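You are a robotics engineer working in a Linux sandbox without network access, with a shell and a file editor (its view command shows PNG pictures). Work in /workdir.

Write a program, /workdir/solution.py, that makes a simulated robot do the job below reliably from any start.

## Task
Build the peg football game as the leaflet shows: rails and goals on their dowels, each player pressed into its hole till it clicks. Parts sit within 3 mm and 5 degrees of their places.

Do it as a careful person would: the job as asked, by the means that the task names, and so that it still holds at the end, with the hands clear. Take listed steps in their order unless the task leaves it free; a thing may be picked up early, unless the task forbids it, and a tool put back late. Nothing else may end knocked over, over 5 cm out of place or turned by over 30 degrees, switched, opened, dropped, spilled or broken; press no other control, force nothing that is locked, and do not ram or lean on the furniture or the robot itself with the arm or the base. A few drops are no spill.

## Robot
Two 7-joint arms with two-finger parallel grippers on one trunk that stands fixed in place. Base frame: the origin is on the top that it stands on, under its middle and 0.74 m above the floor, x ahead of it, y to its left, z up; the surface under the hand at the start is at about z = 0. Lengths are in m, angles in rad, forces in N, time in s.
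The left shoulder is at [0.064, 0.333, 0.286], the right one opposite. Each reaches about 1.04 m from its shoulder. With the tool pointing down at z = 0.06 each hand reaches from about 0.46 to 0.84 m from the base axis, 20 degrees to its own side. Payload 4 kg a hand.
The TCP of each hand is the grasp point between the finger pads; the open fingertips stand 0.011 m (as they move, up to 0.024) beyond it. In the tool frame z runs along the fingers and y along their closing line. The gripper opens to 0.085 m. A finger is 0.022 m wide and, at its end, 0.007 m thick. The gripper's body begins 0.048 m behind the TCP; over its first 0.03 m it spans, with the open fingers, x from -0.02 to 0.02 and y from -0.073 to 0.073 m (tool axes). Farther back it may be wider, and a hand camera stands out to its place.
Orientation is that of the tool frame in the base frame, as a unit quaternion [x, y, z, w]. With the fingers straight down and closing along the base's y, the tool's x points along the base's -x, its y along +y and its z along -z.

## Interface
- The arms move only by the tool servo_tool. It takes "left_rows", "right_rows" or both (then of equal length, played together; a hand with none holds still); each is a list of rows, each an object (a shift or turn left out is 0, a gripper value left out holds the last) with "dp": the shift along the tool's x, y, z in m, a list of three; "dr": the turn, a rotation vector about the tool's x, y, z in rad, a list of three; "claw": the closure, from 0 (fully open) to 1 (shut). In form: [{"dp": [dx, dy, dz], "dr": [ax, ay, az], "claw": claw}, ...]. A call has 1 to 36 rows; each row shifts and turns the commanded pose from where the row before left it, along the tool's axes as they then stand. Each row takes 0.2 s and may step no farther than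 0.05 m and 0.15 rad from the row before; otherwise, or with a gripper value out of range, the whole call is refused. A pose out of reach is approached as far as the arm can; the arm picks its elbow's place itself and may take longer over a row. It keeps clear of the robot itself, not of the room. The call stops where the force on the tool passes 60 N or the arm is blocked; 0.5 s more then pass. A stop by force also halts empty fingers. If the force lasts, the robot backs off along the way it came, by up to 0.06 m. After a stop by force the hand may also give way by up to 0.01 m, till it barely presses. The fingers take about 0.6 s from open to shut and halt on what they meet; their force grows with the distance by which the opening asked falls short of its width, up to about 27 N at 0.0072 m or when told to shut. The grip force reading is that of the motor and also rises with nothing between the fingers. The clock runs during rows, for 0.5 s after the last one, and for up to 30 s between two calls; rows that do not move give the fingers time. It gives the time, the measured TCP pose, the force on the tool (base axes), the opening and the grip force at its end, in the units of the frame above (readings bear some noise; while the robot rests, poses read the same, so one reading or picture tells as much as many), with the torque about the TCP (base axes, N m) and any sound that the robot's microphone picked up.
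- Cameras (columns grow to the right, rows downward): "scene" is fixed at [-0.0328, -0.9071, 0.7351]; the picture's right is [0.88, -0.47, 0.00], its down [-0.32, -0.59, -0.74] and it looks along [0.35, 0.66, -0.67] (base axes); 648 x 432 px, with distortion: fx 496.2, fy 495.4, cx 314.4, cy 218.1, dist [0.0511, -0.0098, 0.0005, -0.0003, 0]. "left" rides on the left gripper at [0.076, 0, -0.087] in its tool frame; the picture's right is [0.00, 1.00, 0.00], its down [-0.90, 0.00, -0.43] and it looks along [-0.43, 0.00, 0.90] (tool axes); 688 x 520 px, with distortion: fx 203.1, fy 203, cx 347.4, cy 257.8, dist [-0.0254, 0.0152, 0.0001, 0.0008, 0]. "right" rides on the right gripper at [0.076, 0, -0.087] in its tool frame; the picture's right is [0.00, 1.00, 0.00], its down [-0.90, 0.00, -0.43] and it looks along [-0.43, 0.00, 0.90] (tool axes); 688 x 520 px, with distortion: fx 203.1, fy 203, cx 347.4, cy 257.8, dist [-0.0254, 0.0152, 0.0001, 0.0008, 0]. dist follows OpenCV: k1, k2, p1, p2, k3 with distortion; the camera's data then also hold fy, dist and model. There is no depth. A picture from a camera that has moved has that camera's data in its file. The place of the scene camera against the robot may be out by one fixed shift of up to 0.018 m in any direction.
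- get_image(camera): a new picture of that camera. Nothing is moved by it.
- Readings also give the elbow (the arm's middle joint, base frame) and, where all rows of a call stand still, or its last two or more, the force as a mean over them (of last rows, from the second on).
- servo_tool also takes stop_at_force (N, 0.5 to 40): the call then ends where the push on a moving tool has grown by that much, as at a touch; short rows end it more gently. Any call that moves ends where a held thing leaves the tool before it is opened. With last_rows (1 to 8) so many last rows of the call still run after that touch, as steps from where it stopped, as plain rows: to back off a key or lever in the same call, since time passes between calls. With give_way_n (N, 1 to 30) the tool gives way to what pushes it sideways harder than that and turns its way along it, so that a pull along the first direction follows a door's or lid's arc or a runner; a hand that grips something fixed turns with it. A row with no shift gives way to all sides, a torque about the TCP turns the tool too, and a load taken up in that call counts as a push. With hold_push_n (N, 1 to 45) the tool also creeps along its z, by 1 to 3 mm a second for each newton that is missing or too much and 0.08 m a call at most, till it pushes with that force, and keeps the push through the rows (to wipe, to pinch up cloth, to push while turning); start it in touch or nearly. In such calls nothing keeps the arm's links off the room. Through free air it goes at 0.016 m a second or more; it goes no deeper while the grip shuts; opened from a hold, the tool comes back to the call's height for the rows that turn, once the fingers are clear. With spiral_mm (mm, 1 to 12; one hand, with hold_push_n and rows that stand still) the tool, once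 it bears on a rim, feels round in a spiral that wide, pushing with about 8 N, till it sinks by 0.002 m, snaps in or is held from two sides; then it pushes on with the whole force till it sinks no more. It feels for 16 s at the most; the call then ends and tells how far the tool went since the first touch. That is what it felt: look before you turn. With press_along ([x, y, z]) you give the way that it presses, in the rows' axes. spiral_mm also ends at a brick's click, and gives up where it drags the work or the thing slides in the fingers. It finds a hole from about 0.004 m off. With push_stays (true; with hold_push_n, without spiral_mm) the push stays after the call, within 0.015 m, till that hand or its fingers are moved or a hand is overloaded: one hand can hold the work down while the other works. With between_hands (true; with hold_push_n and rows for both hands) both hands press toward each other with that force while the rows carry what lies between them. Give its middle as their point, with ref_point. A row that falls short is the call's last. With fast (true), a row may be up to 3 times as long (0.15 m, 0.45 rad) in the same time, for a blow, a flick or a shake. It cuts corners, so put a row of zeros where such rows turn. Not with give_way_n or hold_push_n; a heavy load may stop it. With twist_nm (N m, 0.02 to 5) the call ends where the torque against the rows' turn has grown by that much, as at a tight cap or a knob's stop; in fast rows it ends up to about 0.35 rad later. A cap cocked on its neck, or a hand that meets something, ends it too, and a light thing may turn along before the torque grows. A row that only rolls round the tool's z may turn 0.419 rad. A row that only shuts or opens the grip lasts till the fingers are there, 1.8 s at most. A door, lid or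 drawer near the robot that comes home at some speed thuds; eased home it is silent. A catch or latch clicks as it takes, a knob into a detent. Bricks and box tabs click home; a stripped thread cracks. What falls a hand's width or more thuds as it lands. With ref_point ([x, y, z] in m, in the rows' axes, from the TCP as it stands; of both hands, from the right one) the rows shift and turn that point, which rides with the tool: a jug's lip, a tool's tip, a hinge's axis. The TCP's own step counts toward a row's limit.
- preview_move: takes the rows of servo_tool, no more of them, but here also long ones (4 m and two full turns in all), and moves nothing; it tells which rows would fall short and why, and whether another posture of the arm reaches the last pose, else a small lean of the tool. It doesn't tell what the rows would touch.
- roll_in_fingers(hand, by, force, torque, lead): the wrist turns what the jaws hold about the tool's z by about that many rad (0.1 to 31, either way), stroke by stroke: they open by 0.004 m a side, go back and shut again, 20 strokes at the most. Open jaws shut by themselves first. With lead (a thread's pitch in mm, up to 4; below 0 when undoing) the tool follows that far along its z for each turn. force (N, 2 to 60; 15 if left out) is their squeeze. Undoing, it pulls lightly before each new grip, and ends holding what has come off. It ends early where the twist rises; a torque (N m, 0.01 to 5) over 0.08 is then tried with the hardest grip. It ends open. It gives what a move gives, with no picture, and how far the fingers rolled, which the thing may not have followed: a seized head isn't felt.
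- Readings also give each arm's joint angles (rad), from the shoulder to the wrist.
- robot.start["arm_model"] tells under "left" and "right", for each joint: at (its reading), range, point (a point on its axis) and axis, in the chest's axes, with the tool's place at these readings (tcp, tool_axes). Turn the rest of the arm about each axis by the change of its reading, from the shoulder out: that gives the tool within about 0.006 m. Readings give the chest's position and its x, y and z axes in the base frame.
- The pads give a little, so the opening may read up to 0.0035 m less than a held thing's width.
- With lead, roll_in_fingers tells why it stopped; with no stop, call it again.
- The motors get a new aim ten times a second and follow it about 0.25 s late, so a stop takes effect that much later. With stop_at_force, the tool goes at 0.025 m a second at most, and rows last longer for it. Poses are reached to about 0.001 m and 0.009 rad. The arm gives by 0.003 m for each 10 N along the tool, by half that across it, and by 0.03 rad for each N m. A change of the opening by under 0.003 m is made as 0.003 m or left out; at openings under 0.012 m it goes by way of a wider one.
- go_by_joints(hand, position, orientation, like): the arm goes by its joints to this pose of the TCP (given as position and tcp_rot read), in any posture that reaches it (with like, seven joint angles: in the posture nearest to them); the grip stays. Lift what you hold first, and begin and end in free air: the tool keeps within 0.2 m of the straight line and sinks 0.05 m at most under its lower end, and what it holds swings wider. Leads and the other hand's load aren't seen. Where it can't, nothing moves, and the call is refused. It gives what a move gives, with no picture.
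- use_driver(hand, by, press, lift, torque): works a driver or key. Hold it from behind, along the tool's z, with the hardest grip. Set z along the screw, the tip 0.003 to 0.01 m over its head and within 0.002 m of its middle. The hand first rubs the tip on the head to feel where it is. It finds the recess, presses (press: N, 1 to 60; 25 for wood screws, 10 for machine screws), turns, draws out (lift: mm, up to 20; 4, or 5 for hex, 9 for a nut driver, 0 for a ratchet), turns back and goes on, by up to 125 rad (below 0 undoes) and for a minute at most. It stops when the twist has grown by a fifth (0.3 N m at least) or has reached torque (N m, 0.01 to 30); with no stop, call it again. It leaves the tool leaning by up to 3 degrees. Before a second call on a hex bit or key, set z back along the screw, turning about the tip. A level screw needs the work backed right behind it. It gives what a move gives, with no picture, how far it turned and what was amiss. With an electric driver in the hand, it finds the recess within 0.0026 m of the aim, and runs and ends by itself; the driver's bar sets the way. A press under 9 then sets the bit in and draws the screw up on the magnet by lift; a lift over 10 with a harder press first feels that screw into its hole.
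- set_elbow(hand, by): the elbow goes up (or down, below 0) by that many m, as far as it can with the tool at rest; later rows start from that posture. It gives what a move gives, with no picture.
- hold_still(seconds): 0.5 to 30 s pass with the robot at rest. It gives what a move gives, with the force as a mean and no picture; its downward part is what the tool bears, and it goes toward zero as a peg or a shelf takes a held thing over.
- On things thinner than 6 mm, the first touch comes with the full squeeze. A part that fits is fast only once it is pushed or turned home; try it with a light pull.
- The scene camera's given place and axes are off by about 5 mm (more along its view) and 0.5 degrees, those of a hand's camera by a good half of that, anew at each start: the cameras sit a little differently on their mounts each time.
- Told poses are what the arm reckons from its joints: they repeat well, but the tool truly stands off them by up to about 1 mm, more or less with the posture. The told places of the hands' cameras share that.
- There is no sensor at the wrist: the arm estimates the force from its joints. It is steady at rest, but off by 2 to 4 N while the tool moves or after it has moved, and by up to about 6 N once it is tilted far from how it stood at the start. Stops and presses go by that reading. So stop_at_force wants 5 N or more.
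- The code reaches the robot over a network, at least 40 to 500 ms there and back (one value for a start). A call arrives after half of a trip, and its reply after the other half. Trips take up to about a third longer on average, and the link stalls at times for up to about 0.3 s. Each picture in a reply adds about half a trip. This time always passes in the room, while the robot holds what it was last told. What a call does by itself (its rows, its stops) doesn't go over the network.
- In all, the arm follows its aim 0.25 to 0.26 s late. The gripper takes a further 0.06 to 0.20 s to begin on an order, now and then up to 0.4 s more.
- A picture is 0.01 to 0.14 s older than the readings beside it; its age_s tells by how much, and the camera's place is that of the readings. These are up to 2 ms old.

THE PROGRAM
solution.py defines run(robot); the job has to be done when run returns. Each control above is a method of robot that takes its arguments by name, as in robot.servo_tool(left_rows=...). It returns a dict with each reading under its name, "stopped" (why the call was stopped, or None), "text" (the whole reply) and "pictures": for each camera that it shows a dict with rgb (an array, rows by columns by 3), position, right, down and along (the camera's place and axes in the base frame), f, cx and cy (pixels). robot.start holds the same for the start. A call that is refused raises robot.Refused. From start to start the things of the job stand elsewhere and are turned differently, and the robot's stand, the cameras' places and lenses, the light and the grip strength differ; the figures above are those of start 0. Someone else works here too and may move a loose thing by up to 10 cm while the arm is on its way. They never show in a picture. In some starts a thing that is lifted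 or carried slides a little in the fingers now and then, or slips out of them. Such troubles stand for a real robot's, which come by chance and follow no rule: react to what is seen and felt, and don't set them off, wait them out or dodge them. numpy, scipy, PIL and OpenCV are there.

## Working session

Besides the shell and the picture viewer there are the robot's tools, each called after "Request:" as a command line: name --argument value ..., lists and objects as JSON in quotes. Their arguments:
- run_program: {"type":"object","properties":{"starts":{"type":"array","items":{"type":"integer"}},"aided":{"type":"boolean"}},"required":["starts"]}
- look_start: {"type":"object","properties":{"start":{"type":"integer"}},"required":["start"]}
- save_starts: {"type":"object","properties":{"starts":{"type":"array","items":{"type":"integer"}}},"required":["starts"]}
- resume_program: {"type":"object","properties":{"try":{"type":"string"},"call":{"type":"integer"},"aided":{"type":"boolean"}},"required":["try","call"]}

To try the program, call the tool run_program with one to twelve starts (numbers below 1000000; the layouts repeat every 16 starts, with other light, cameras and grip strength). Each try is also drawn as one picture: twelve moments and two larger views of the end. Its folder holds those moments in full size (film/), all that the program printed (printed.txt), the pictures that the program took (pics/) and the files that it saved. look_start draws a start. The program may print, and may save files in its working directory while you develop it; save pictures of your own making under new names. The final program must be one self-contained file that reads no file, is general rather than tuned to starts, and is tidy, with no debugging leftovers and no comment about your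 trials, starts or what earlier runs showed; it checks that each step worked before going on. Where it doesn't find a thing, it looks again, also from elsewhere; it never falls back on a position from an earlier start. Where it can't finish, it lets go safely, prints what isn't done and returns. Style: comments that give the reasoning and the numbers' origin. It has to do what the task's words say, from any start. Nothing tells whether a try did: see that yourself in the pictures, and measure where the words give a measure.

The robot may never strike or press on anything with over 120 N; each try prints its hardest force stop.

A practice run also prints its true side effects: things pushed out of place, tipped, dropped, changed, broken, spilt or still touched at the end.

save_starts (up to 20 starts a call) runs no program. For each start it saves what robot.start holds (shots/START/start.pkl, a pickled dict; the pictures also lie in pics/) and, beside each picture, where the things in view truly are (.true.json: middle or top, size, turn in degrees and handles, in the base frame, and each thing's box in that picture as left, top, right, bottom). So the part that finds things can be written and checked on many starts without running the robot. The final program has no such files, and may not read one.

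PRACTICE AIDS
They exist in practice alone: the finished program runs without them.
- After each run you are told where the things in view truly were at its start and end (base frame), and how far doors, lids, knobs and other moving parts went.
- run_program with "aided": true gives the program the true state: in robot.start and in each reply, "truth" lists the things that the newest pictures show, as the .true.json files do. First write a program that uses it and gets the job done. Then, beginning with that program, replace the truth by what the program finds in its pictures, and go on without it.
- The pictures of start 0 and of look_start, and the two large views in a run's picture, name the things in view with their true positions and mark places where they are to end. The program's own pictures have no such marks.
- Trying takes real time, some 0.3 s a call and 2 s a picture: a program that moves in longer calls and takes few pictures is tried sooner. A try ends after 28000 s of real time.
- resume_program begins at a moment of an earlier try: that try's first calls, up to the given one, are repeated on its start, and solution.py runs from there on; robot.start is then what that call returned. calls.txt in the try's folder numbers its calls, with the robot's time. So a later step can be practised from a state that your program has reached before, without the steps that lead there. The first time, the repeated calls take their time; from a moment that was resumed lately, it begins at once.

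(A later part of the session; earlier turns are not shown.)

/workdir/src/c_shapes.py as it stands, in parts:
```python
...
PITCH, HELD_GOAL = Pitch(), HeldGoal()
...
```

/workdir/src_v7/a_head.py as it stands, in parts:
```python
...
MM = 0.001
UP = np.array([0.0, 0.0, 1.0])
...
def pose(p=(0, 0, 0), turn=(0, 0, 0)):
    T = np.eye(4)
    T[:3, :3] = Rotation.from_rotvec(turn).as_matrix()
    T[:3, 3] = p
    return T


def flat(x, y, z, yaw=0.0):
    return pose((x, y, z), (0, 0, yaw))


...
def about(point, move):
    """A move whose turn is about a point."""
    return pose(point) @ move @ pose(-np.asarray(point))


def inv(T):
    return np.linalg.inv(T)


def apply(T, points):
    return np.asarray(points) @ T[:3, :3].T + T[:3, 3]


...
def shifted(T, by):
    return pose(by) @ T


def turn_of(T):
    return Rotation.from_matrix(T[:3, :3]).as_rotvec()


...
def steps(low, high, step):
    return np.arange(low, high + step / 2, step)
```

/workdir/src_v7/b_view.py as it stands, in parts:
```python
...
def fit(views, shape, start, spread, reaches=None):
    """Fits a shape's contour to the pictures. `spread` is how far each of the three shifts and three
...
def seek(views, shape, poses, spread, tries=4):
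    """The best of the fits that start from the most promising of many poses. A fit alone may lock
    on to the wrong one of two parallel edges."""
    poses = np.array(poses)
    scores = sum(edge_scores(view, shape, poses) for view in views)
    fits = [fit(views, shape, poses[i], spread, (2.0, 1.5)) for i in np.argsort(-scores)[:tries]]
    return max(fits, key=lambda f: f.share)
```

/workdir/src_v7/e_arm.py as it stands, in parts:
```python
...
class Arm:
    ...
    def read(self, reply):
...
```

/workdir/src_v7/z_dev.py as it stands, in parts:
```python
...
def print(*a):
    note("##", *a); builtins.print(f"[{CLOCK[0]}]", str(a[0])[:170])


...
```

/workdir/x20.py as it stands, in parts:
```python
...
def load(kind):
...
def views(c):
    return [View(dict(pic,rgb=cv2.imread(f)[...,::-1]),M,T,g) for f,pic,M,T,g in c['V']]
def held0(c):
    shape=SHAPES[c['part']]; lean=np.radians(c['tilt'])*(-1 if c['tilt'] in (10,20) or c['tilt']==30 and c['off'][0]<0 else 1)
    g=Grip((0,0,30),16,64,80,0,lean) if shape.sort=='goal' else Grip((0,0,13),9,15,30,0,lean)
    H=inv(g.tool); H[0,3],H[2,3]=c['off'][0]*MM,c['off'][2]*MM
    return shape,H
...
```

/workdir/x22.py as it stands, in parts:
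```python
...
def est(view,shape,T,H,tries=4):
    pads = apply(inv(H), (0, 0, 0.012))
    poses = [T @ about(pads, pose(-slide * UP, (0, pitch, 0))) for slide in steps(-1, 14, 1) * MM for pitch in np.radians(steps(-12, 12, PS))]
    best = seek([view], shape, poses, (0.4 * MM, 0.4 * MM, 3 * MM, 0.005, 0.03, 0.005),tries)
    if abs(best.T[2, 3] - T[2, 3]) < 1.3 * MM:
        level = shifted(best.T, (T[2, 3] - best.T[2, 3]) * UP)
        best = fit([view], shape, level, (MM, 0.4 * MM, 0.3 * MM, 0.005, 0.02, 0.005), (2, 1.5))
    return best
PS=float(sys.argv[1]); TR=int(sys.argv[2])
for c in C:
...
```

```bash
cd /workdir && python3 - <<'E'
s=open('x22.py').read()
s=s.replace("    return best\n","    same=fit([view], shape, T, (MM, 0.4 * MM, 0.3 * MM, 0.005, 0.02, 0.005), (2, 1.5))\n    return max(best,same,key=lambda f:f.share)\n")
open('x22.py','w').write(s)
E
python3 x22.py 3 4 | cut -c1-220;python3 x22.py 3 8 | cut -c1-220; cat > x23.py <<'E'
__name__='x'; exec(open('x20.py').read())
C=load('player'); print(len(C)); A=collections.defaultdict(list)
def est(view,shape,T,H,tries,same):
    pads = apply(inv(H), (0, 0, 0.012))
    poses = [T @ about(pads, pose(-slide * UP, (0, pitch, 0))) for slide in steps(-1, 14, 1) * MM for pitch in np.radians(steps(-12, 12, 3))]
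    best = seek([view], shape, poses, (0.4 * MM, 0.4 * MM, 3 * MM, 0.005, 0.03, 0.005),tries)
    if abs(best.T[2, 3] - T[2, 3]) < 1.3 * MM:
        level = shifted(best.T, (T[2, 3] - best.T[2, 3]) * UP)
        best = max((fit([view], shape, X, (MM, 0.4 * MM, 0.3 * MM, 0.005, 0.02, 0.005), (2, 1.5)) for X in [level,T][:1+same]),key=lambda f:f.share)
    return best
for c in C:
    shape,H0=held0(c); V=views(c)[:2]; out=[]
    for var in ((4,0),(4,1),(8,1)):
        H=H0; row=[]
        for v in V:
            b=est(v,shape,v.tool@H,H,*var); H=inv(v.tool)@b.T if b.share>0.6 else H; ch=inv(H0)@inv(v.tool)@b.T
            row.append([*((apply(ch,shape.joints[0])-shape.joints[0])/MM).round(1),np.degrees(turn_of(ch))[1].round(1),round(b.share,2)])
        A[var].append(np.array(row)[[0,-1]]); out.append(row[-1])
    if len(c['st'])>1 or np.ptp(np.array(out)[:,0])>0.7: print(c['run'],c['call'],c['tilt'],out,c['st'])
for k,a in A.items():
    a=np.array(a); print(k,'sd',a[:,1].std(0).round(2),'mean',a[:,1].mean(0).round(2),'diff',(a[:,0]-a[:,1]).std(0).round(2))
E
python3 x23.py | cut -c1-220
```

```text
018_start53 390 15.0 True [[1.7, 0.1, -6.2, -1.5, 0.98, 167], [2.8, 0.2, -6.0, -1.4, 0.96, 161]] ['0.6 1.07 12.31', '0.17 0.52 0.18']
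018_start59 404 0.0 True [[1.1, 0.2, -0.1, -2.0, 0.75, 117], [0.5, 0.0, -0.0, 0.5, 0.98, 122]] ['0.31 0.37 0.18']
018_start62 463 8.0 True [[0.5, 0.8, 0.0, 0.6, 0.9, 146], [0.2, 1.8, -0.1, 0.0, 0.91, 147]] ['-0.47 0.2 11.6 ', '0.02 0.13 12.69', '0.62 -1.87 2.19']
018_start63 384 10.0 True [[-0.6, 0.0, -6.4, 0.0, 0.6, 129], [-1.9, 0.1, -6.5, 2.7, 0.94, 130]] ['0.14 0.11 12.05', '-0.26 0.14 10. ', '-1.06 2.94 -0.2 ']
019_start66 427 22.0 True [[-0.6, 0.4, 0.5, 0.6, 0.95, 157], [0.0, 0.1, 0.8, 0.1, 0.93, 156]] ['0.38 0.44 9.79', '0.38 0.74 10. ', '2.68 3.54 -0.2 ']
019_start69 477 15.0 True [[-0.5, 0.1, 0.3, 1.1, 0.94, 144], [-1.3, 0.5, 0.4, 1.4, 0.95, 158]] ['-0.97 -0.45 -0.07']
023_start76 532 8.0 True [[1.1, -0.8, -1.5, -0.7, 0.95, 145], [0.6, -0.5, -1.8, -0.2, 0.95, 146]] ['0.84 0.34 0.28']
024_start101 396 15.0 True [[1.6, 0.4, -5.4, -1.7, 0.97, 157], [1.2, 0.1, -5.4, -1.7, 0.95, 159]] []
024_start98 386 15.0 True [[1.6, 0.1, -2.6, -1.5, 0.96, 148], [2.6, 0.0, -8.0, -2.8, 0.98, 165]] ['0.67 0.09 0.09']
024_start99 371 10.0 True [[0.5, 0.6, -0.0, 0.5, 0.78, 118], [0.5, 0.3, -0.0, 0.7, 0.95, 116]] ['0.22 -0.05 10.41', '0.03 -0.2 13. ', '-0.07 -2.5 2.7 ']
sd [[ 0.51  0.35  1.47  0.66  0.07 23.74]
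 [ 0.6   0.37  1.71  0.7   0.05 23.23]] mean [[  0.04   0.02  -0.38   0.31   0.91 123.79]
 [  0.06   0.01  -0.44   0.43   0.93 124.83]] diff [0.4  0.28 0.7  0.5  0.07 6.67]
018_start53 390 15.0 True [[1.7, 0.1, -6.2, -1.5, 0.98, 167], [2.8, 0.2, -6.0, -1.4, 0.96, 161]] ['0.6 1.07 12.31', '0.17 0.52 0.18']
018_start59 404 0.0 True [[1.1, 0.2, -0.1, -2.0, 0.75, 117], [0.5, 0.0, -0.0, 0.5, 0.98, 122]] ['0.31 0.37 0.18']
018_start62 463 8.0 True [[0.5, 0.8, 0.0, 0.6, 0.9, 146], [0.2, 1.8, -0.1, 0.0, 0.91, 147]] ['-0.47 0.2 11.6 ', '0.02 0.13 12.69', '0.62 -1.87 2.19']
018_start63 384 10.0 True [[-1.7, 0.3, -6.1, 1.5, 0.85, 131], [-1.9, 0.1, -6.1, 2.5, 0.95, 130]] ['0.14 0.11 12.05', '-0.26 0.14 10. ', '-1.06 2.94 -0.2 ']
019_start66 427 22.0 True [[-0.5, 0.3, 0.5, 0.6, 0.94, 157], [-0.2, 0.1, 0.8, 0.4, 0.93, 157]] ['0.38 0.44 9.79', '0.38 0.74 10. ', '2.68 3.54 -0.2 ']
019_start69 477 15.0 True [[-0.5, 0.1, 0.3, 1.1, 0.94, 144], [-1.3, 0.5, 0.4, 1.4, 0.95, 158]] ['-0.97 -0.45 -0.07']
023_start76 532 8.0 True [[1.1, -0.8, -1.5, -0.7, 0.95, 145], [0.6, -0.5, -1.8, -0.2, 0.95, 146]] ['0.84 0.34 0.28']
024_start101 396 15.0 True [[1.6, 0.4, -5.4, -1.7, 0.97, 157], [1.2, 0.1, -5.4, -1.7, 0.95, 159]] []
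024_start98 386 15.0 True [[1.6, 0.1, -2.6, -1.5, 0.96, 148], [2.6, 0.0, -8.0, -2.8, 0.98, 165]] ['0.67 0.09 0.09']
024_start99 371 10.0 True [[0.5, 0.6, -0.0, 0.5, 0.78, 118], [0.5, 0.3, -0.0, 0.7, 0.95, 116]] ['0.22 -0.05 10.41', '0.03 -0.2 13. ', '-0.07 -2.5 2.7 ']
sd [[ 0.55  0.34  1.46  0.68  0.06 23.74]
 [ 0.61  0.37  1.7   0.69  0.05 23.2 ]] mean [[  0.03   0.02  -0.38   0.32   0.92 123.7 ]
 [  0.06   0.01  -0.44   0.43   0.93 124.84]] diff [0.4  0.28 0.7  0.44 0.06 6.66]
541
018_start52 57 0.0 [[0.9, 0.2, -0.1, -0.8, 0.9], [0.1, 0.2, -0.0, 0.9, 0.94], [0.1, 0.2, -0.0, 0.9, 0.94]] ['0.87 0.57 5.07']
018_start53 61 0.0 [[0.5, -0.2, -0.0, -1.5, 0.82], [-0.6, -0.4, 0.0, 0.6, 0.82], [-0.6, -0.4, 0.0, 0.6, 0.82]] ['0.05 -0.34 5.37']
018_start53 247 8.0 [[-1.3, -0.0, 0.1, 1.3, 0.92], [-1.3, -0.0, 0.1, 1.3, 0.92], [-1.3, -0.0, 0.1, 1.3, 0.92]] ['0.92 0.44 9.67', '0. -0.14 4.93']
018_start54 37 0.0 [[0.5, -0.2, -0.1, -0.6, 0.89], [-0.4, -0.2, 0.0, 1.1, 0.92], [-0.4, -0.2, 0.0, 1.1, 0.92]] ['0.64 0.28 5.88']
018_start54 144 15.0 [[0.6, -0.2, -0.0, -2.2, 0.92], [0.6, -0.2, -0.0, -2.2, 0.92], [-1.2, -0.1, 0.0, 1.6, 0.92]] ['-0.16 -0.48 5.24']
018_start54 171 22.0 [[0.1, -0.7, 0.1, -1.1, 0.88], [1.0, -0.6, 0.1, -2.8, 0.94], [1.0, -0.6, 0.1, -2.8, 0.94]] ['0.36 -0.15 4.33']
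018_start54 246 0.0 [[0.8, -0.4, -0.1, -1.2, 0.87], [-0.0, -0.4, -0.0, 0.4, 0.87], [-0.0, -0.4, -0.0, 0.4, 0.87]] ['0.27 0.16 6.67']
018_start55 283 8.0 [[1.2, -0.4, -0.1, -1.9, 0.82], [0.3, -0.4, -0.0, -0.0, 0.84], [0.3, -0.4, -0.0, -0.0, 0.84]] ['-0.01 -0. 6.91']
018_start55 324 8.0 [[-1.2, -0.4, 0.1, 1.4, 0.9], [-0.3, -0.3, 0.1, -0.3, 0.88], [-0.3, -0.3, 0.1, -0.3, 0.88]] ['0.73 0.53 9.63', '-0.33 -0.08 6.68']
018_start56 319 0.0 [[0.9, 0.5, -0.1, -0.8, 0.89], [0.9, 0.5, -0.1, -0.8, 0.89], [0.8, 0.6, -0.1, -0.8, 0.89]] ['-0.49 -0.17 10.07', '-0.09 -0.07 5.44']
018_start57 235 0.0 [[0.9, -0.2, -0.1, -1.5, 0.92], [0.1, -0.1, -0.0, 0.0, 0.94], [0.1, -0.1, -0.0, 0.0, 0.94]] ['0.35 0.04 4.69']
018_start58 111 15.0 [[0.6, -0.3, -0.1, 0.1, 0.96], [0.6, -0.3, -0.1, 0.1, 0.96], [0.6, -0.3, -0.1, 0.1, 0.96]] ['0.05 -0.05 10.17', '-0.19 -0.16 7.95']
018_start59 68 8.0 [[-1.0, -0.6, -0.0, 2.2, 0.94], [-0.2, -0.4, -0.0, 0.6, 0.94], [-0.2, -0.4, -0.0, 0.6, 0.94]] ['0.78 0.45 7.34']
018_start59 174 15.0 [[1.1, -0.5, 0.0, -2.6, 0.92], [0.2, -0.5, 0.0, -0.7, 0.93], [0.2, -0.5, 0.0, -0.7, 0.93]] ['-0.04 0.47 6.75']
018_start60 335 8.0 [[0.3, 0.4, 0.0, -1.1, 0.84], [-0.7, 0.3, 0.0, 1.0, 0.86], [-0.7, 0.3, 0.0, 1.0, 0.86]] ['0.32 0.7 4.19']
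018_start61 186 8.0 [[-0.8, -0.4, 0.0, 1.4, 0.88], [0.8, -0.3, -0.0, -1.9, 0.94], [0.8, -0.3, -0.0, -1.9, 0.94]] ['-0.22 -0.34 4.83']
018_start61 233 8.0 [[-0.8, -0.5, -0.0, 1.7, 0.82], [0.1, -0.4, -0.0, 0.0, 0.84], [0.1, -0.4, -0.0, 0.0, 0.84]] ['0.21 -0.24 7.55']
018_start62 141 8.0 [[0.4, -0.3, 0.1, -2.2, 0.86], [-0.3, -0.2, 0.1, -0.6, 0.88], [-0.3, -0.2, 0.1, -0.6, 0.88]] ['-0.12 0.46 8.61', '0.21 -0.02 8.25']
018_start62 259 8.0 [[-0.8, -0.6, 0.0, 1.1, 0.93], [-0.1, -0.4, 0.0, -0.3, 0.92], [-0.1, -0.4, 0.0, -0.3, 0.92]] ['0.09 0.2 8.05']
018_start62 340 0.0 [[0.1, -0.5, -0.0, 0.7, 0.87], [-0.1, -0.4, -0.0, 1.1, 0.9], [-0.1, -0.4, -0.0, 1.1, 0.9]] ['0.14 0.38 8.64', '0.23 0.54 7.77']
018_start62 387 8.0 [[0.3, -0.8, 0.0, -1.6, 0.89], [-1.2, -0.7, 0.1, 1.4, 0.89], [-1.2, -0.7, 0.1, 1.4, 0.89]] ['0.12 -0.35 5.75']
018_start63 88 0.0 [[-0.5, -0.1, 0.1, 0.3, 0.92], [-0.5, -0.1, 0.1, 0.3, 0.92], [-0.5, -0.1, 0.1, 0.3, 0.92]] ['0.26 0.23 8.71', '0.67 0.84 7.08']
018_start63 198 8.0 [[0.6, -0.1, -0.0, -0.4, 0.9], [0.6, -0.1, -0.0, -0.4, 0.9], [0.6, -0.1, -0.0, -0.4, 0.9]] ['-1.13 -0.34 10.07', '0.75 -0.19 7.79']
019_start64 109 0.0 [[-0.2, -0.8, 0.0, 0.5, 0.87], [-0.2, -0.8, 0.0, 0.5, 0.87], [-0.2, -0.8, 0.0, 0.6, 0.87]] ['0.36 1.22 9.58', '-0.3 -0.2 6.81']
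019_start64 256 0.0 [[-0.4, 0.1, 0.0, -0.1, 0.92], [-0.4, 0.1, 0.0, -0.1, 0.92], [-0.4, 0.1, 0.0, -0.1, 0.92]] ['-0. 0.11 9.04', '0.38 0.62 6.91']
019_start65 165 15.0 [[1.3, -0.3, -0.0, -1.9, 0.96], [1.3, -0.3, -0.0, -1.9, 0.96], [1.3, -0.3, -0.0, -1.9, 0.96]] ['-0.1 -0.1 10.27', '0.67 0.23 7.3 ']
019_start67 133 15.0 [[-0.1, -0.9, 0.0, -0.6, 0.93], [-0.1, -0.9, 0.0, -0.6, 0.93], [-1.1, -0.9, 0.0, 1.1, 0.95]] ['0.22 -0.34 6.91']
019_start68 95 0.0 [[-0.6, 0.1, 1.4, 2.0, 0.88], [0.3, 0.0, 1.5, 0.3, 0.85], [0.3, 0.0, 1.5, 0.3, 0.85]] ['0.06 -0.13 9.04', '-0.2 -0.38 6.78']
019_start68 404 8.0 [[0.7, 0.5, 0.0, -1.6, 0.89], [-0.1, 0.4, 0.0, 0.2, 0.9], [-0.1, 0.4, 0.0, 0.2, 0.9]] ['-0.13 0.03 6.5 ']
019_start69 170 15.0 [[-0.1, -0.1, -0.0, -0.2, 0.9], [-1.0, -0.1, -0.0, 1.7, 0.9], [-1.0, -0.1, -0.0, 1.7, 0.9]] ['0.73 0.22 6.74']
019_start69 196 15.0 [[-0.2, -0.1, -0.0, -0.4, 0.88], [0.7, -0.1, -0.0, -2.2, 0.9], [0.7, -0.1, -0.0, -2.2, 0.9]] ['-0.43 -0.15 5.21']
019_start71 32 15.0 [[0.2, -0.3, -0.0, -0.5, 0.98], [1.0, -0.3, -0.0, -2.0, 0.98], [1.0, -0.3, -0.0, -2.0, 0.98]] ['-0.31 -0.19 5.95']
019_start71 105 0.0 [[0.2, -0.3, -0.0, -0.8, 0.82], [-0.7, -0.3, 0.0, 1.1, 0.83], [-0.7, -0.3, 0.0, 1.1, 0.83]] ['0.13 0.1 4.46']
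019_start72 93 0.0 [[-0.1, -0.9, 0.0, -1.0, 0.93], [-0.9, -0.8, 0.1, 0.7, 0.95], [-0.9, -0.8, 0.1, 0.7, 0.95]] ['0.04 -0.68 8.22']
019_start72 481 8.0 [[-0.1, -0.4, 0.0, -0.3, 0.88], [-0.1, -0.4, 0.0, -0.3, 0.88], [-0.1, -0.4, 0.0, -0.3, 0.88]] ['0.78 -0.05 9.94', '0.63 -0.43 7.66']
019_start73 177 15.0 [[-0.1, -0.3, 0.0, -0.7, 0.86], [-1.0, -0.3, 0.1, 1.2, 0.88], [-1.0, -0.3, 0.1, 1.2, 0.88]] ['0.86 0.51 5.44']
019_start73 379 0.0 [[1.1, -0.2, -0.1, -1.0, 0.83], [0.6, -0.2, -0.0, -0.1, 0.88], [0.6, -0.2, -0.0, -0.1, 0.88]] ['0.85 0.01 9. ', '-0.05 -0.43 7.22']
019_start74 388 22.0 [[-1.1, 0.6, 0.0, 1.7, 0.87], [-1.1, 0.6, 0.0, 1.7, 0.87], [-0.2, 0.5, 0.0, -0.4, 0.86]] ['0.61 0.39 5.88']
019_start75 37 0.0 [[0.9, 0.4, -0.0, -1.7, 0.91], [0.1, 0.3, -0.0, -0.2, 0.93], [0.1, 0.3, -0.0, -0.2, 0.93]] ['0.04 0.22 4.44']
019_start75 88 8.0 [[1.1, 0.2, -0.1, -2.1, 0.85], [0.2, 0.3, -0.0, -0.2, 0.87], [0.2, 0.3, -0.0, -0.2, 0.87]] ['0.15 0.31 5.66']
019_start75 142 15.0 [[-0.1, 0.7, -0.0, 0.1, 0.9], [-0.1, 0.7, -0.0, 0.1, 0.9], [0.7, 0.6, -0.0, -1.5, 0.9]] ['-0.01 0.01 5.56']
019_start75 220 0.0 [[1.2, 0.3, -0.0, -2.3, 0.89], [0.3, 0.3, 0.0, -0.4, 0.91], [0.3, 0.3, 0.0, -0.4, 0.91]] ['-0.18 0.29 5.23']
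023_start76 29 0.0 [[0.8, 0.6, -0.1, -0.5, 0.92], [0.1, 0.6, -0.0, 1.0, 0.93], [0.1, 0.6, -0.0, 1.0, 0.93]] ['-0.14 0.1 7.72']
023_start78 29 0.0 [[-0.6, 0.1, 0.0, 0.2, 0.92], [-0.6, 0.1, 0.0, 0.2, 0.92], [-0.6, 0.1, 0.0, 0.2, 0.92]] ['-0.29 0.07 8.69', '-0.05 0.43 7.25']
023_start78 62 0.0 [[-0.7, -0.2, 0.0, 0.4, 0.9], [-0.7, -0.2, 0.0, 0.4, 0.9], [-0.7, -0.2, 0.0, 0.4, 0.9]] ['1.09 0.28 9.37', '-0.25 -0.15 5.31']
023_start78 264 8.0 [[-1.4, 0.0, 0.1, 1.9, 0.94], [-0.3, -0.0, 0.0, -0.1, 0.92], [-0.3, -0.0, 0.0, -0.1, 0.92]] ['0.13 -0.36 10.04', '0.8 -0.06 7.7 ']
023_start85 220 0.0 [[-0.1, -0.9, -0.0, -0.2, 0.92], [-0.1, -0.9, -0.0, -0.2, 0.92], [-0.1, -0.9, -0.0, -0.2, 0.92]] ['0.12 -0.35 9.9 ', '-0.51 -0.36 5.37']
023_start90 116 15.0 [[-0.6, -0.2, 0.1, -0.1, 0.9], [-0.6, -0.2, 0.1, -0.1, 0.9], [-0.6, -0.2, 0.1, -0.1, 0.9]] ['-0.24 1.15 9.26', '-0.37 0.31 6.79']
024_start104 179 15.0 [[0.9, -0.1, -0.0, -2.2, 0.92], [0.1, -0.1, 0.0, -0.4, 0.94], [0.1, -0.1, 0.0, -0.4, 0.94]] ['0.4 -0.15 5.32']
024_start105 126 8.0 [[-0.6, -0.3, 0.1, -0.4, 0.86], [0.2, -0.2, 0.1, -2.0, 0.86], [0.2, -0.2, 0.1, -2.0, 0.86]] ['0.25 0.19 4.69']
024_start105 265 8.0 [[0.2, -0.2, -0.0, -1.0, 0.86], [0.2, -0.2, -0.0, -1.0, 0.86], [-1.5, -0.1, -0.0, 2.4, 0.86]] ['0.31 0.42 4.73']
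024_start105 292 8.0 [[-0.2, -0.1, -0.0, 0.1, 0.86], [0.7, -0.0, -0.0, -1.8, 0.88], [0.7, -0.0, -0.0, -1.7, 0.88]] ['0.67 0.17 9.08', '-0.12 0.24 5.1 ']
024_start106 93 8.0 [[0.8, 0.0, -0.1, -1.7, 0.8], [-0.0, -0.0, -0.0, 0.1, 0.82], [-0.0, -0.0, -0.0, 0.1, 0.82]] ['-0.24 0.21 5.3 ']
024_start107 178 15.0 [[0.1, -0.7, -0.0, -0.7, 0.84], [-0.0, -0.7, -0.0, -0.5, 0.84], [-1.0, -0.6, 0.0, 1.7, 0.82]] ['0.47 0.39 5.41']
024_start96 79 0.0 [[-0.0, 0.2, -0.0, 0.9, 0.83], [-0.2, 0.1, -0.0, 1.2, 0.85], [-0.2, 0.1, -0.0, 1.2, 0.85]] ['-0.32 -0.13 9.58', '-0.12 -0.15 5.73']
024_start97 205 8.0 [[0.2, 0.2, -0.0, -0.5, 0.96], [0.2, 0.2, -0.0, -0.5, 0.96], [-0.6, 0.2, 0.0, 1.2, 0.96]] ['0.5 -0.24 7.06']
024_start99 166 15.0 [[1.1, -0.3, 0.0, -1.9, 0.96], [0.2, -0.2, 0.0, -0.0, 0.96], [0.2, -0.2, 0.0, -0.0, 0.96]] ['-0.28 -0.46 6.51']
(4, 0) sd [0.57 0.34 0.32 0.98 0.04] mean [ 0.1  -0.09 -0.05 -0.26  0.9 ] diff [0.72 0.27 0.2  1.24 0.05]
(4, 1) sd [0.55 0.32 0.32 0.97 0.04] mean [ 0.08 -0.09 -0.05 -0.2   0.9 ] diff [0.66 0.25 0.19 1.12 0.05]
(8, 1) sd [0.55 0.32 0.32 0.97 0.04] mean [ 0.08 -0.09 -0.05 -0.19  0.9 ] diff [0.67 0.24 0.19 1.16 0.05]
```

```bash
cd /workdir && cat > x23.py <<'E'
__name__='x'; exec(open('x20.py').read())
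def est(view,shape,T,H,tries,margin):
    pads = apply(inv(H), (0, 0, 0.012))
    poses = [T @ about(pads, pose(-slide * UP, (0, pitch, 0))) for slide in steps(-1, 14, 1) * MM for pitch in np.radians(steps(-12, 12, 3))]
    best = seek([view], shape, poses, (0.4 * MM, 0.4 * MM, 3 * MM, 0.005, 0.03, 0.005),tries)
    if abs(best.T[2, 3] - T[2, 3]) < 1.3 * MM:
        level = shifted(best.T, (T[2, 3] - best.T[2, 3]) * UP)
        best,same = (fit([view], shape, X, (MM, 0.4 * MM, 0.3 * MM, 0.005, 0.02, 0.005), (2, 1.5)) for X in [level,T])
        if same.share>best.share-margin: best=same
    return best
for kind in ('player','goal'):
  C=load(kind); print(len(C)); A=collections.defaultdict(list)
  for c in C:
    shape,H0=held0(c); V=views(c)[:2]; out=[]
    if kind=='goal': shape=HELD_GOAL; H0=H0@flat(0,0,0,np.pi*c['flip'])
    for var in ((4,-1),(6,0.04),(6,0.07),(6,0.1)):
        H=H0; row=[]
        for v in V:
            b=est(v,shape,v.tool@H,H,*var); H=inv(v.tool)@b.T if b.share>0.6 else H; ch=inv(H0)@inv(v.tool)@b.T
            row.append([*((apply(ch,shape.joints[0])-shape.joints[0])/MM).round(1),np.degrees(turn_of(ch))[1].round(1),round(b.share,2)])
        A[var].append(np.array(row)[[0,-1]]); out.append(row[-1])
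    if abs(out[2][0])>1.0 or abs(out[2][2])>1 or abs(out[2][3])>2: print(c['run'],c['call'],c['tilt'],out[0],out[2],c['st'])
  for k,a in A.items():
    a=np.array(a); print(k,'sd',a[:,1].std(0).round(2),'mean',a[:,1].mean(0).round(2),'diff',(a[:,0]-a[:,1]).std(0).round(2))
E
python3 x23.py | cut -c1-200
```

```text
541
018_start56 106 8.0 [-0.3, 0.5, -1.5, -0.7, 0.86] [-0.3, 0.5, -1.5, -0.6, 0.86] ['-0.05 0.23 3.98']
018_start56 351 8.0 [0.9, 0.3, -0.1, -0.4, 0.86] [-0.1, 0.3, -1.3, -0.7, 0.86] ['-0.03 -0.57 3.9 ']
018_start61 262 0.0 [-0.3, -0.1, 1.6, 0.5, 0.92] [0.7, -0.1, 1.6, -1.4, 0.88] ['0.42 0.43 5.77']
018_start63 172 15.0 [-0.6, -0.2, -2.8, 0.3, 0.9] [-0.6, -0.1, -2.8, 0.2, 0.92] ['0.25 0.02 5.11']
019_start65 222 15.0 [-1.0, -0.0, -1.5, 1.6, 0.92] [-1.1, -0.1, -1.5, 1.9, 0.92] ['-0.01 -0.08 5.8 ']
019_start67 316 0.0 [-0.8, -0.3, -1.5, 0.3, 0.86] [-0.3, -0.2, -1.3, -0.4, 0.86] ['-0.04 0.04 4.46']
019_start68 95 0.0 [-0.6, 0.1, 1.4, 2.0, 0.88] [0.3, 0.0, 1.5, 0.3, 0.85] ['0.06 -0.13 9.04', '-0.2 -0.38 6.78']
019_start73 134 8.0 [0.1, -0.7, -1.7, -2.1, 0.87] [0.3, -0.6, -1.7, -2.7, 0.91] ['-0.08 -0.04 5.44']
019_start73 274 0.0 [-0.3, -0.5, -1.3, -0.8, 0.91] [-0.3, -0.5, -1.3, -0.8, 0.89] ['0.32 -0.26 4.52']
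023_start76 449 8.0 [1.0, 0.2, -0.2, -2.1, 0.92] [1.0, 0.2, -0.2, -2.1, 0.92] ['-0.32 -0.23 6.93']
023_start81 82 0.0 [0.3, -0.4, 1.5, 0.5, 0.94] [-0.5, -0.4, 1.6, 2.2, 0.91] ['0.5 -0.06 8.33']
023_start83 182 8.0 [-0.3, 0.5, -0.1, 1.7, 0.86] [-0.6, 0.4, -0.0, 2.3, 0.9] ['0.05 0.08 5.45']
023_start85 166 22.0 [-1.0, -0.9, 0.0, 1.2, 0.94] [1.1, -0.9, 0.0, -3.0, 0.88] ['-0.51 -0.74 5.85']
023_start90 169 15.0 [-0.5, 0.1, -1.4, -1.4, 0.88] [-0.7, 0.1, -1.4, -1.1, 0.88] ['-0.21 0.36 3.92']
024_start100 90 0.0 [0.2, 0.1, -1.5, -0.3, 0.9] [0.2, 0.1, -1.5, -0.2, 0.9] ['-0.29 -0.2 5.12']
024_start100 134 8.0 [-0.7, 0.3, -1.5, 0.2, 0.92] [0.3, 0.2, -1.4, -1.7, 0.88] ['0.28 0.57 7.14']
024_start101 193 15.0 [0.2, -0.0, -4.2, -0.7, 0.92] [0.2, -0.0, -4.2, -0.7, 0.92] ['0.05 0.3 5.4 ']
024_start102 292 0.0 [0.2, 0.3, -1.5, -0.5, 0.92] [0.1, 0.3, -1.5, -0.4, 0.92] ['-0.28 0.1 6.67']
024_start97 122 8.0 [-0.0, 0.5, -1.7, -0.9, 0.9] [0.3, 0.5, -1.7, -1.7, 0.92] ['-0.06 0.26 6.06']
(4, -1) sd [0.57 0.34 0.32 0.98 0.04] mean [ 0.1  -0.09 -0.05 -0.26  0.9 ] diff [0.72 0.27 0.2  1.24 0.05]
(6, 0.04) sd [0.39 0.29 0.33 0.63 0.04] mean [ 0.03 -0.09 -0.04 -0.08  0.9 ] diff [0.39 0.2  0.2  0.56 0.05]
(6, 0.07) sd [0.34 0.28 0.33 0.46 0.05] mean [ 0.03 -0.09 -0.04 -0.07  0.89] diff [0.33 0.19 0.19 0.36 0.05]
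(6, 0.1) sd [0.33 0.28 0.33 0.42 0.05] mean [ 0.03 -0.09 -0.04 -0.07  0.89] diff [0.31 0.19 0.19 0.31 0.05]
90
018_start53 390 15.0 [2.8, 0.2, -5.9, -1.4, 0.96] [2.7, 0.2, -5.9, -1.4, 0.96] ['0.6 1.07 12.31', '0.17 0.52 0.18']
018_start56 400 0.0 [0.3, 0.4, -3.8, -0.3, 0.96] [0.3, 0.3, -3.7, -0.3, 0.96] ['-0.05 0.22 -0.11']
018_start60 361 0.0 [0.3, 0.4, -5.4, -0.1, 0.96] [0.2, 0.3, -5.4, -0.0, 0.96] ['-0.51 0.6 -0.01']
018_start63 384 10.0 [-1.9, 0.1, -6.4, 2.7, 0.94] [-1.9, 0.2, -6.1, 2.4, 0.93] ['0.14 0.11 12.05', '-0.26 0.14 10. ', '-1.06 2.94 -0.2 ']
019_start67 470 0.0 [0.1, -0.5, -3.2, 1.0, 0.83] [-0.0, -0.3, -3.2, 1.2, 0.86] ['0.15 0.78 0.97']
019_start69 477 15.0 [-1.3, 0.5, 0.4, 1.4, 0.95] [-1.1, 0.5, 0.4, 1.1, 0.95] ['-0.97 -0.45 -0.07']
019_start71 539 10.0 [0.2, -0.1, 1.7, 0.8, 0.94] [0.3, -0.1, 1.6, 0.7, 0.94] ['-0.08 0.07 0.18']
019_start72 560 0.0 [-0.1, 0.2, -3.5, 0.1, 0.97] [-0.1, 0.2, -3.5, 0.2, 0.96] ['-0.32 0.28 0.55']
023_start76 532 8.0 [0.5, -0.5, -1.9, -0.2, 0.95] [0.7, -0.6, -1.9, -0.6, 0.93] ['0.84 0.34 0.28']
023_start91 440 0.0 [0.2, -0.0, 0.2, 0.2, 0.84] [1.3, -0.0, -1.3, -3.3, 0.8] ['0.82 0.18 2.99']
024_start100 427 8.0 [0.5, 0.7, -4.6, 0.1, 0.94] [0.6, 0.6, -4.6, -0.1, 0.94] ['-0.33 -0.01 0.56']
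024_start101 371 8.0 [0.0, 0.1, -3.5, -0.9, 0.95] [0.0, 0.0, -3.5, -0.9, 0.96] ['0.17 0.15 0.01']
024_start101 396 15.0 [1.2, 0.1, -5.4, -1.7, 0.95] [1.2, 0.1, -5.4, -1.7, 0.94] []
024_start103 366 0.0 [-0.0, -0.6, 1.1, 0.8, 0.96] [0.1, -0.4, 1.2, 0.7, 0.97] ['0.19 1.44 0.98']
024_start98 386 15.0 [2.6, 0.0, -8.0, -2.8, 0.98] [2.6, 0.0, -8.0, -2.8, 0.98] ['0.67 0.09 0.09']
(4, -1) sd [0.65 0.39 1.7  0.83 0.05] mean [ 0.06  0.   -0.45  0.41  0.93] diff [0.49 0.3  0.7  0.81 0.07]
(6, 0.04) sd [0.6  0.37 1.69 0.78 0.05] mean [ 0.08  0.01 -0.46  0.34  0.92] diff [0.34 0.25 0.7  0.55 0.06]
(6, 0.07) sd [0.6  0.35 1.69 0.78 0.05] mean [ 0.08  0.01 -0.46  0.35  0.92] diff [0.34 0.24 0.7  0.54 0.06]
(6, 0.1) sd [0.6  0.35 1.69 0.78 0.05] mean [ 0.08  0.01 -0.46  0.35  0.92] diff [0.34 0.23 0.7  0.54 0.06]
```

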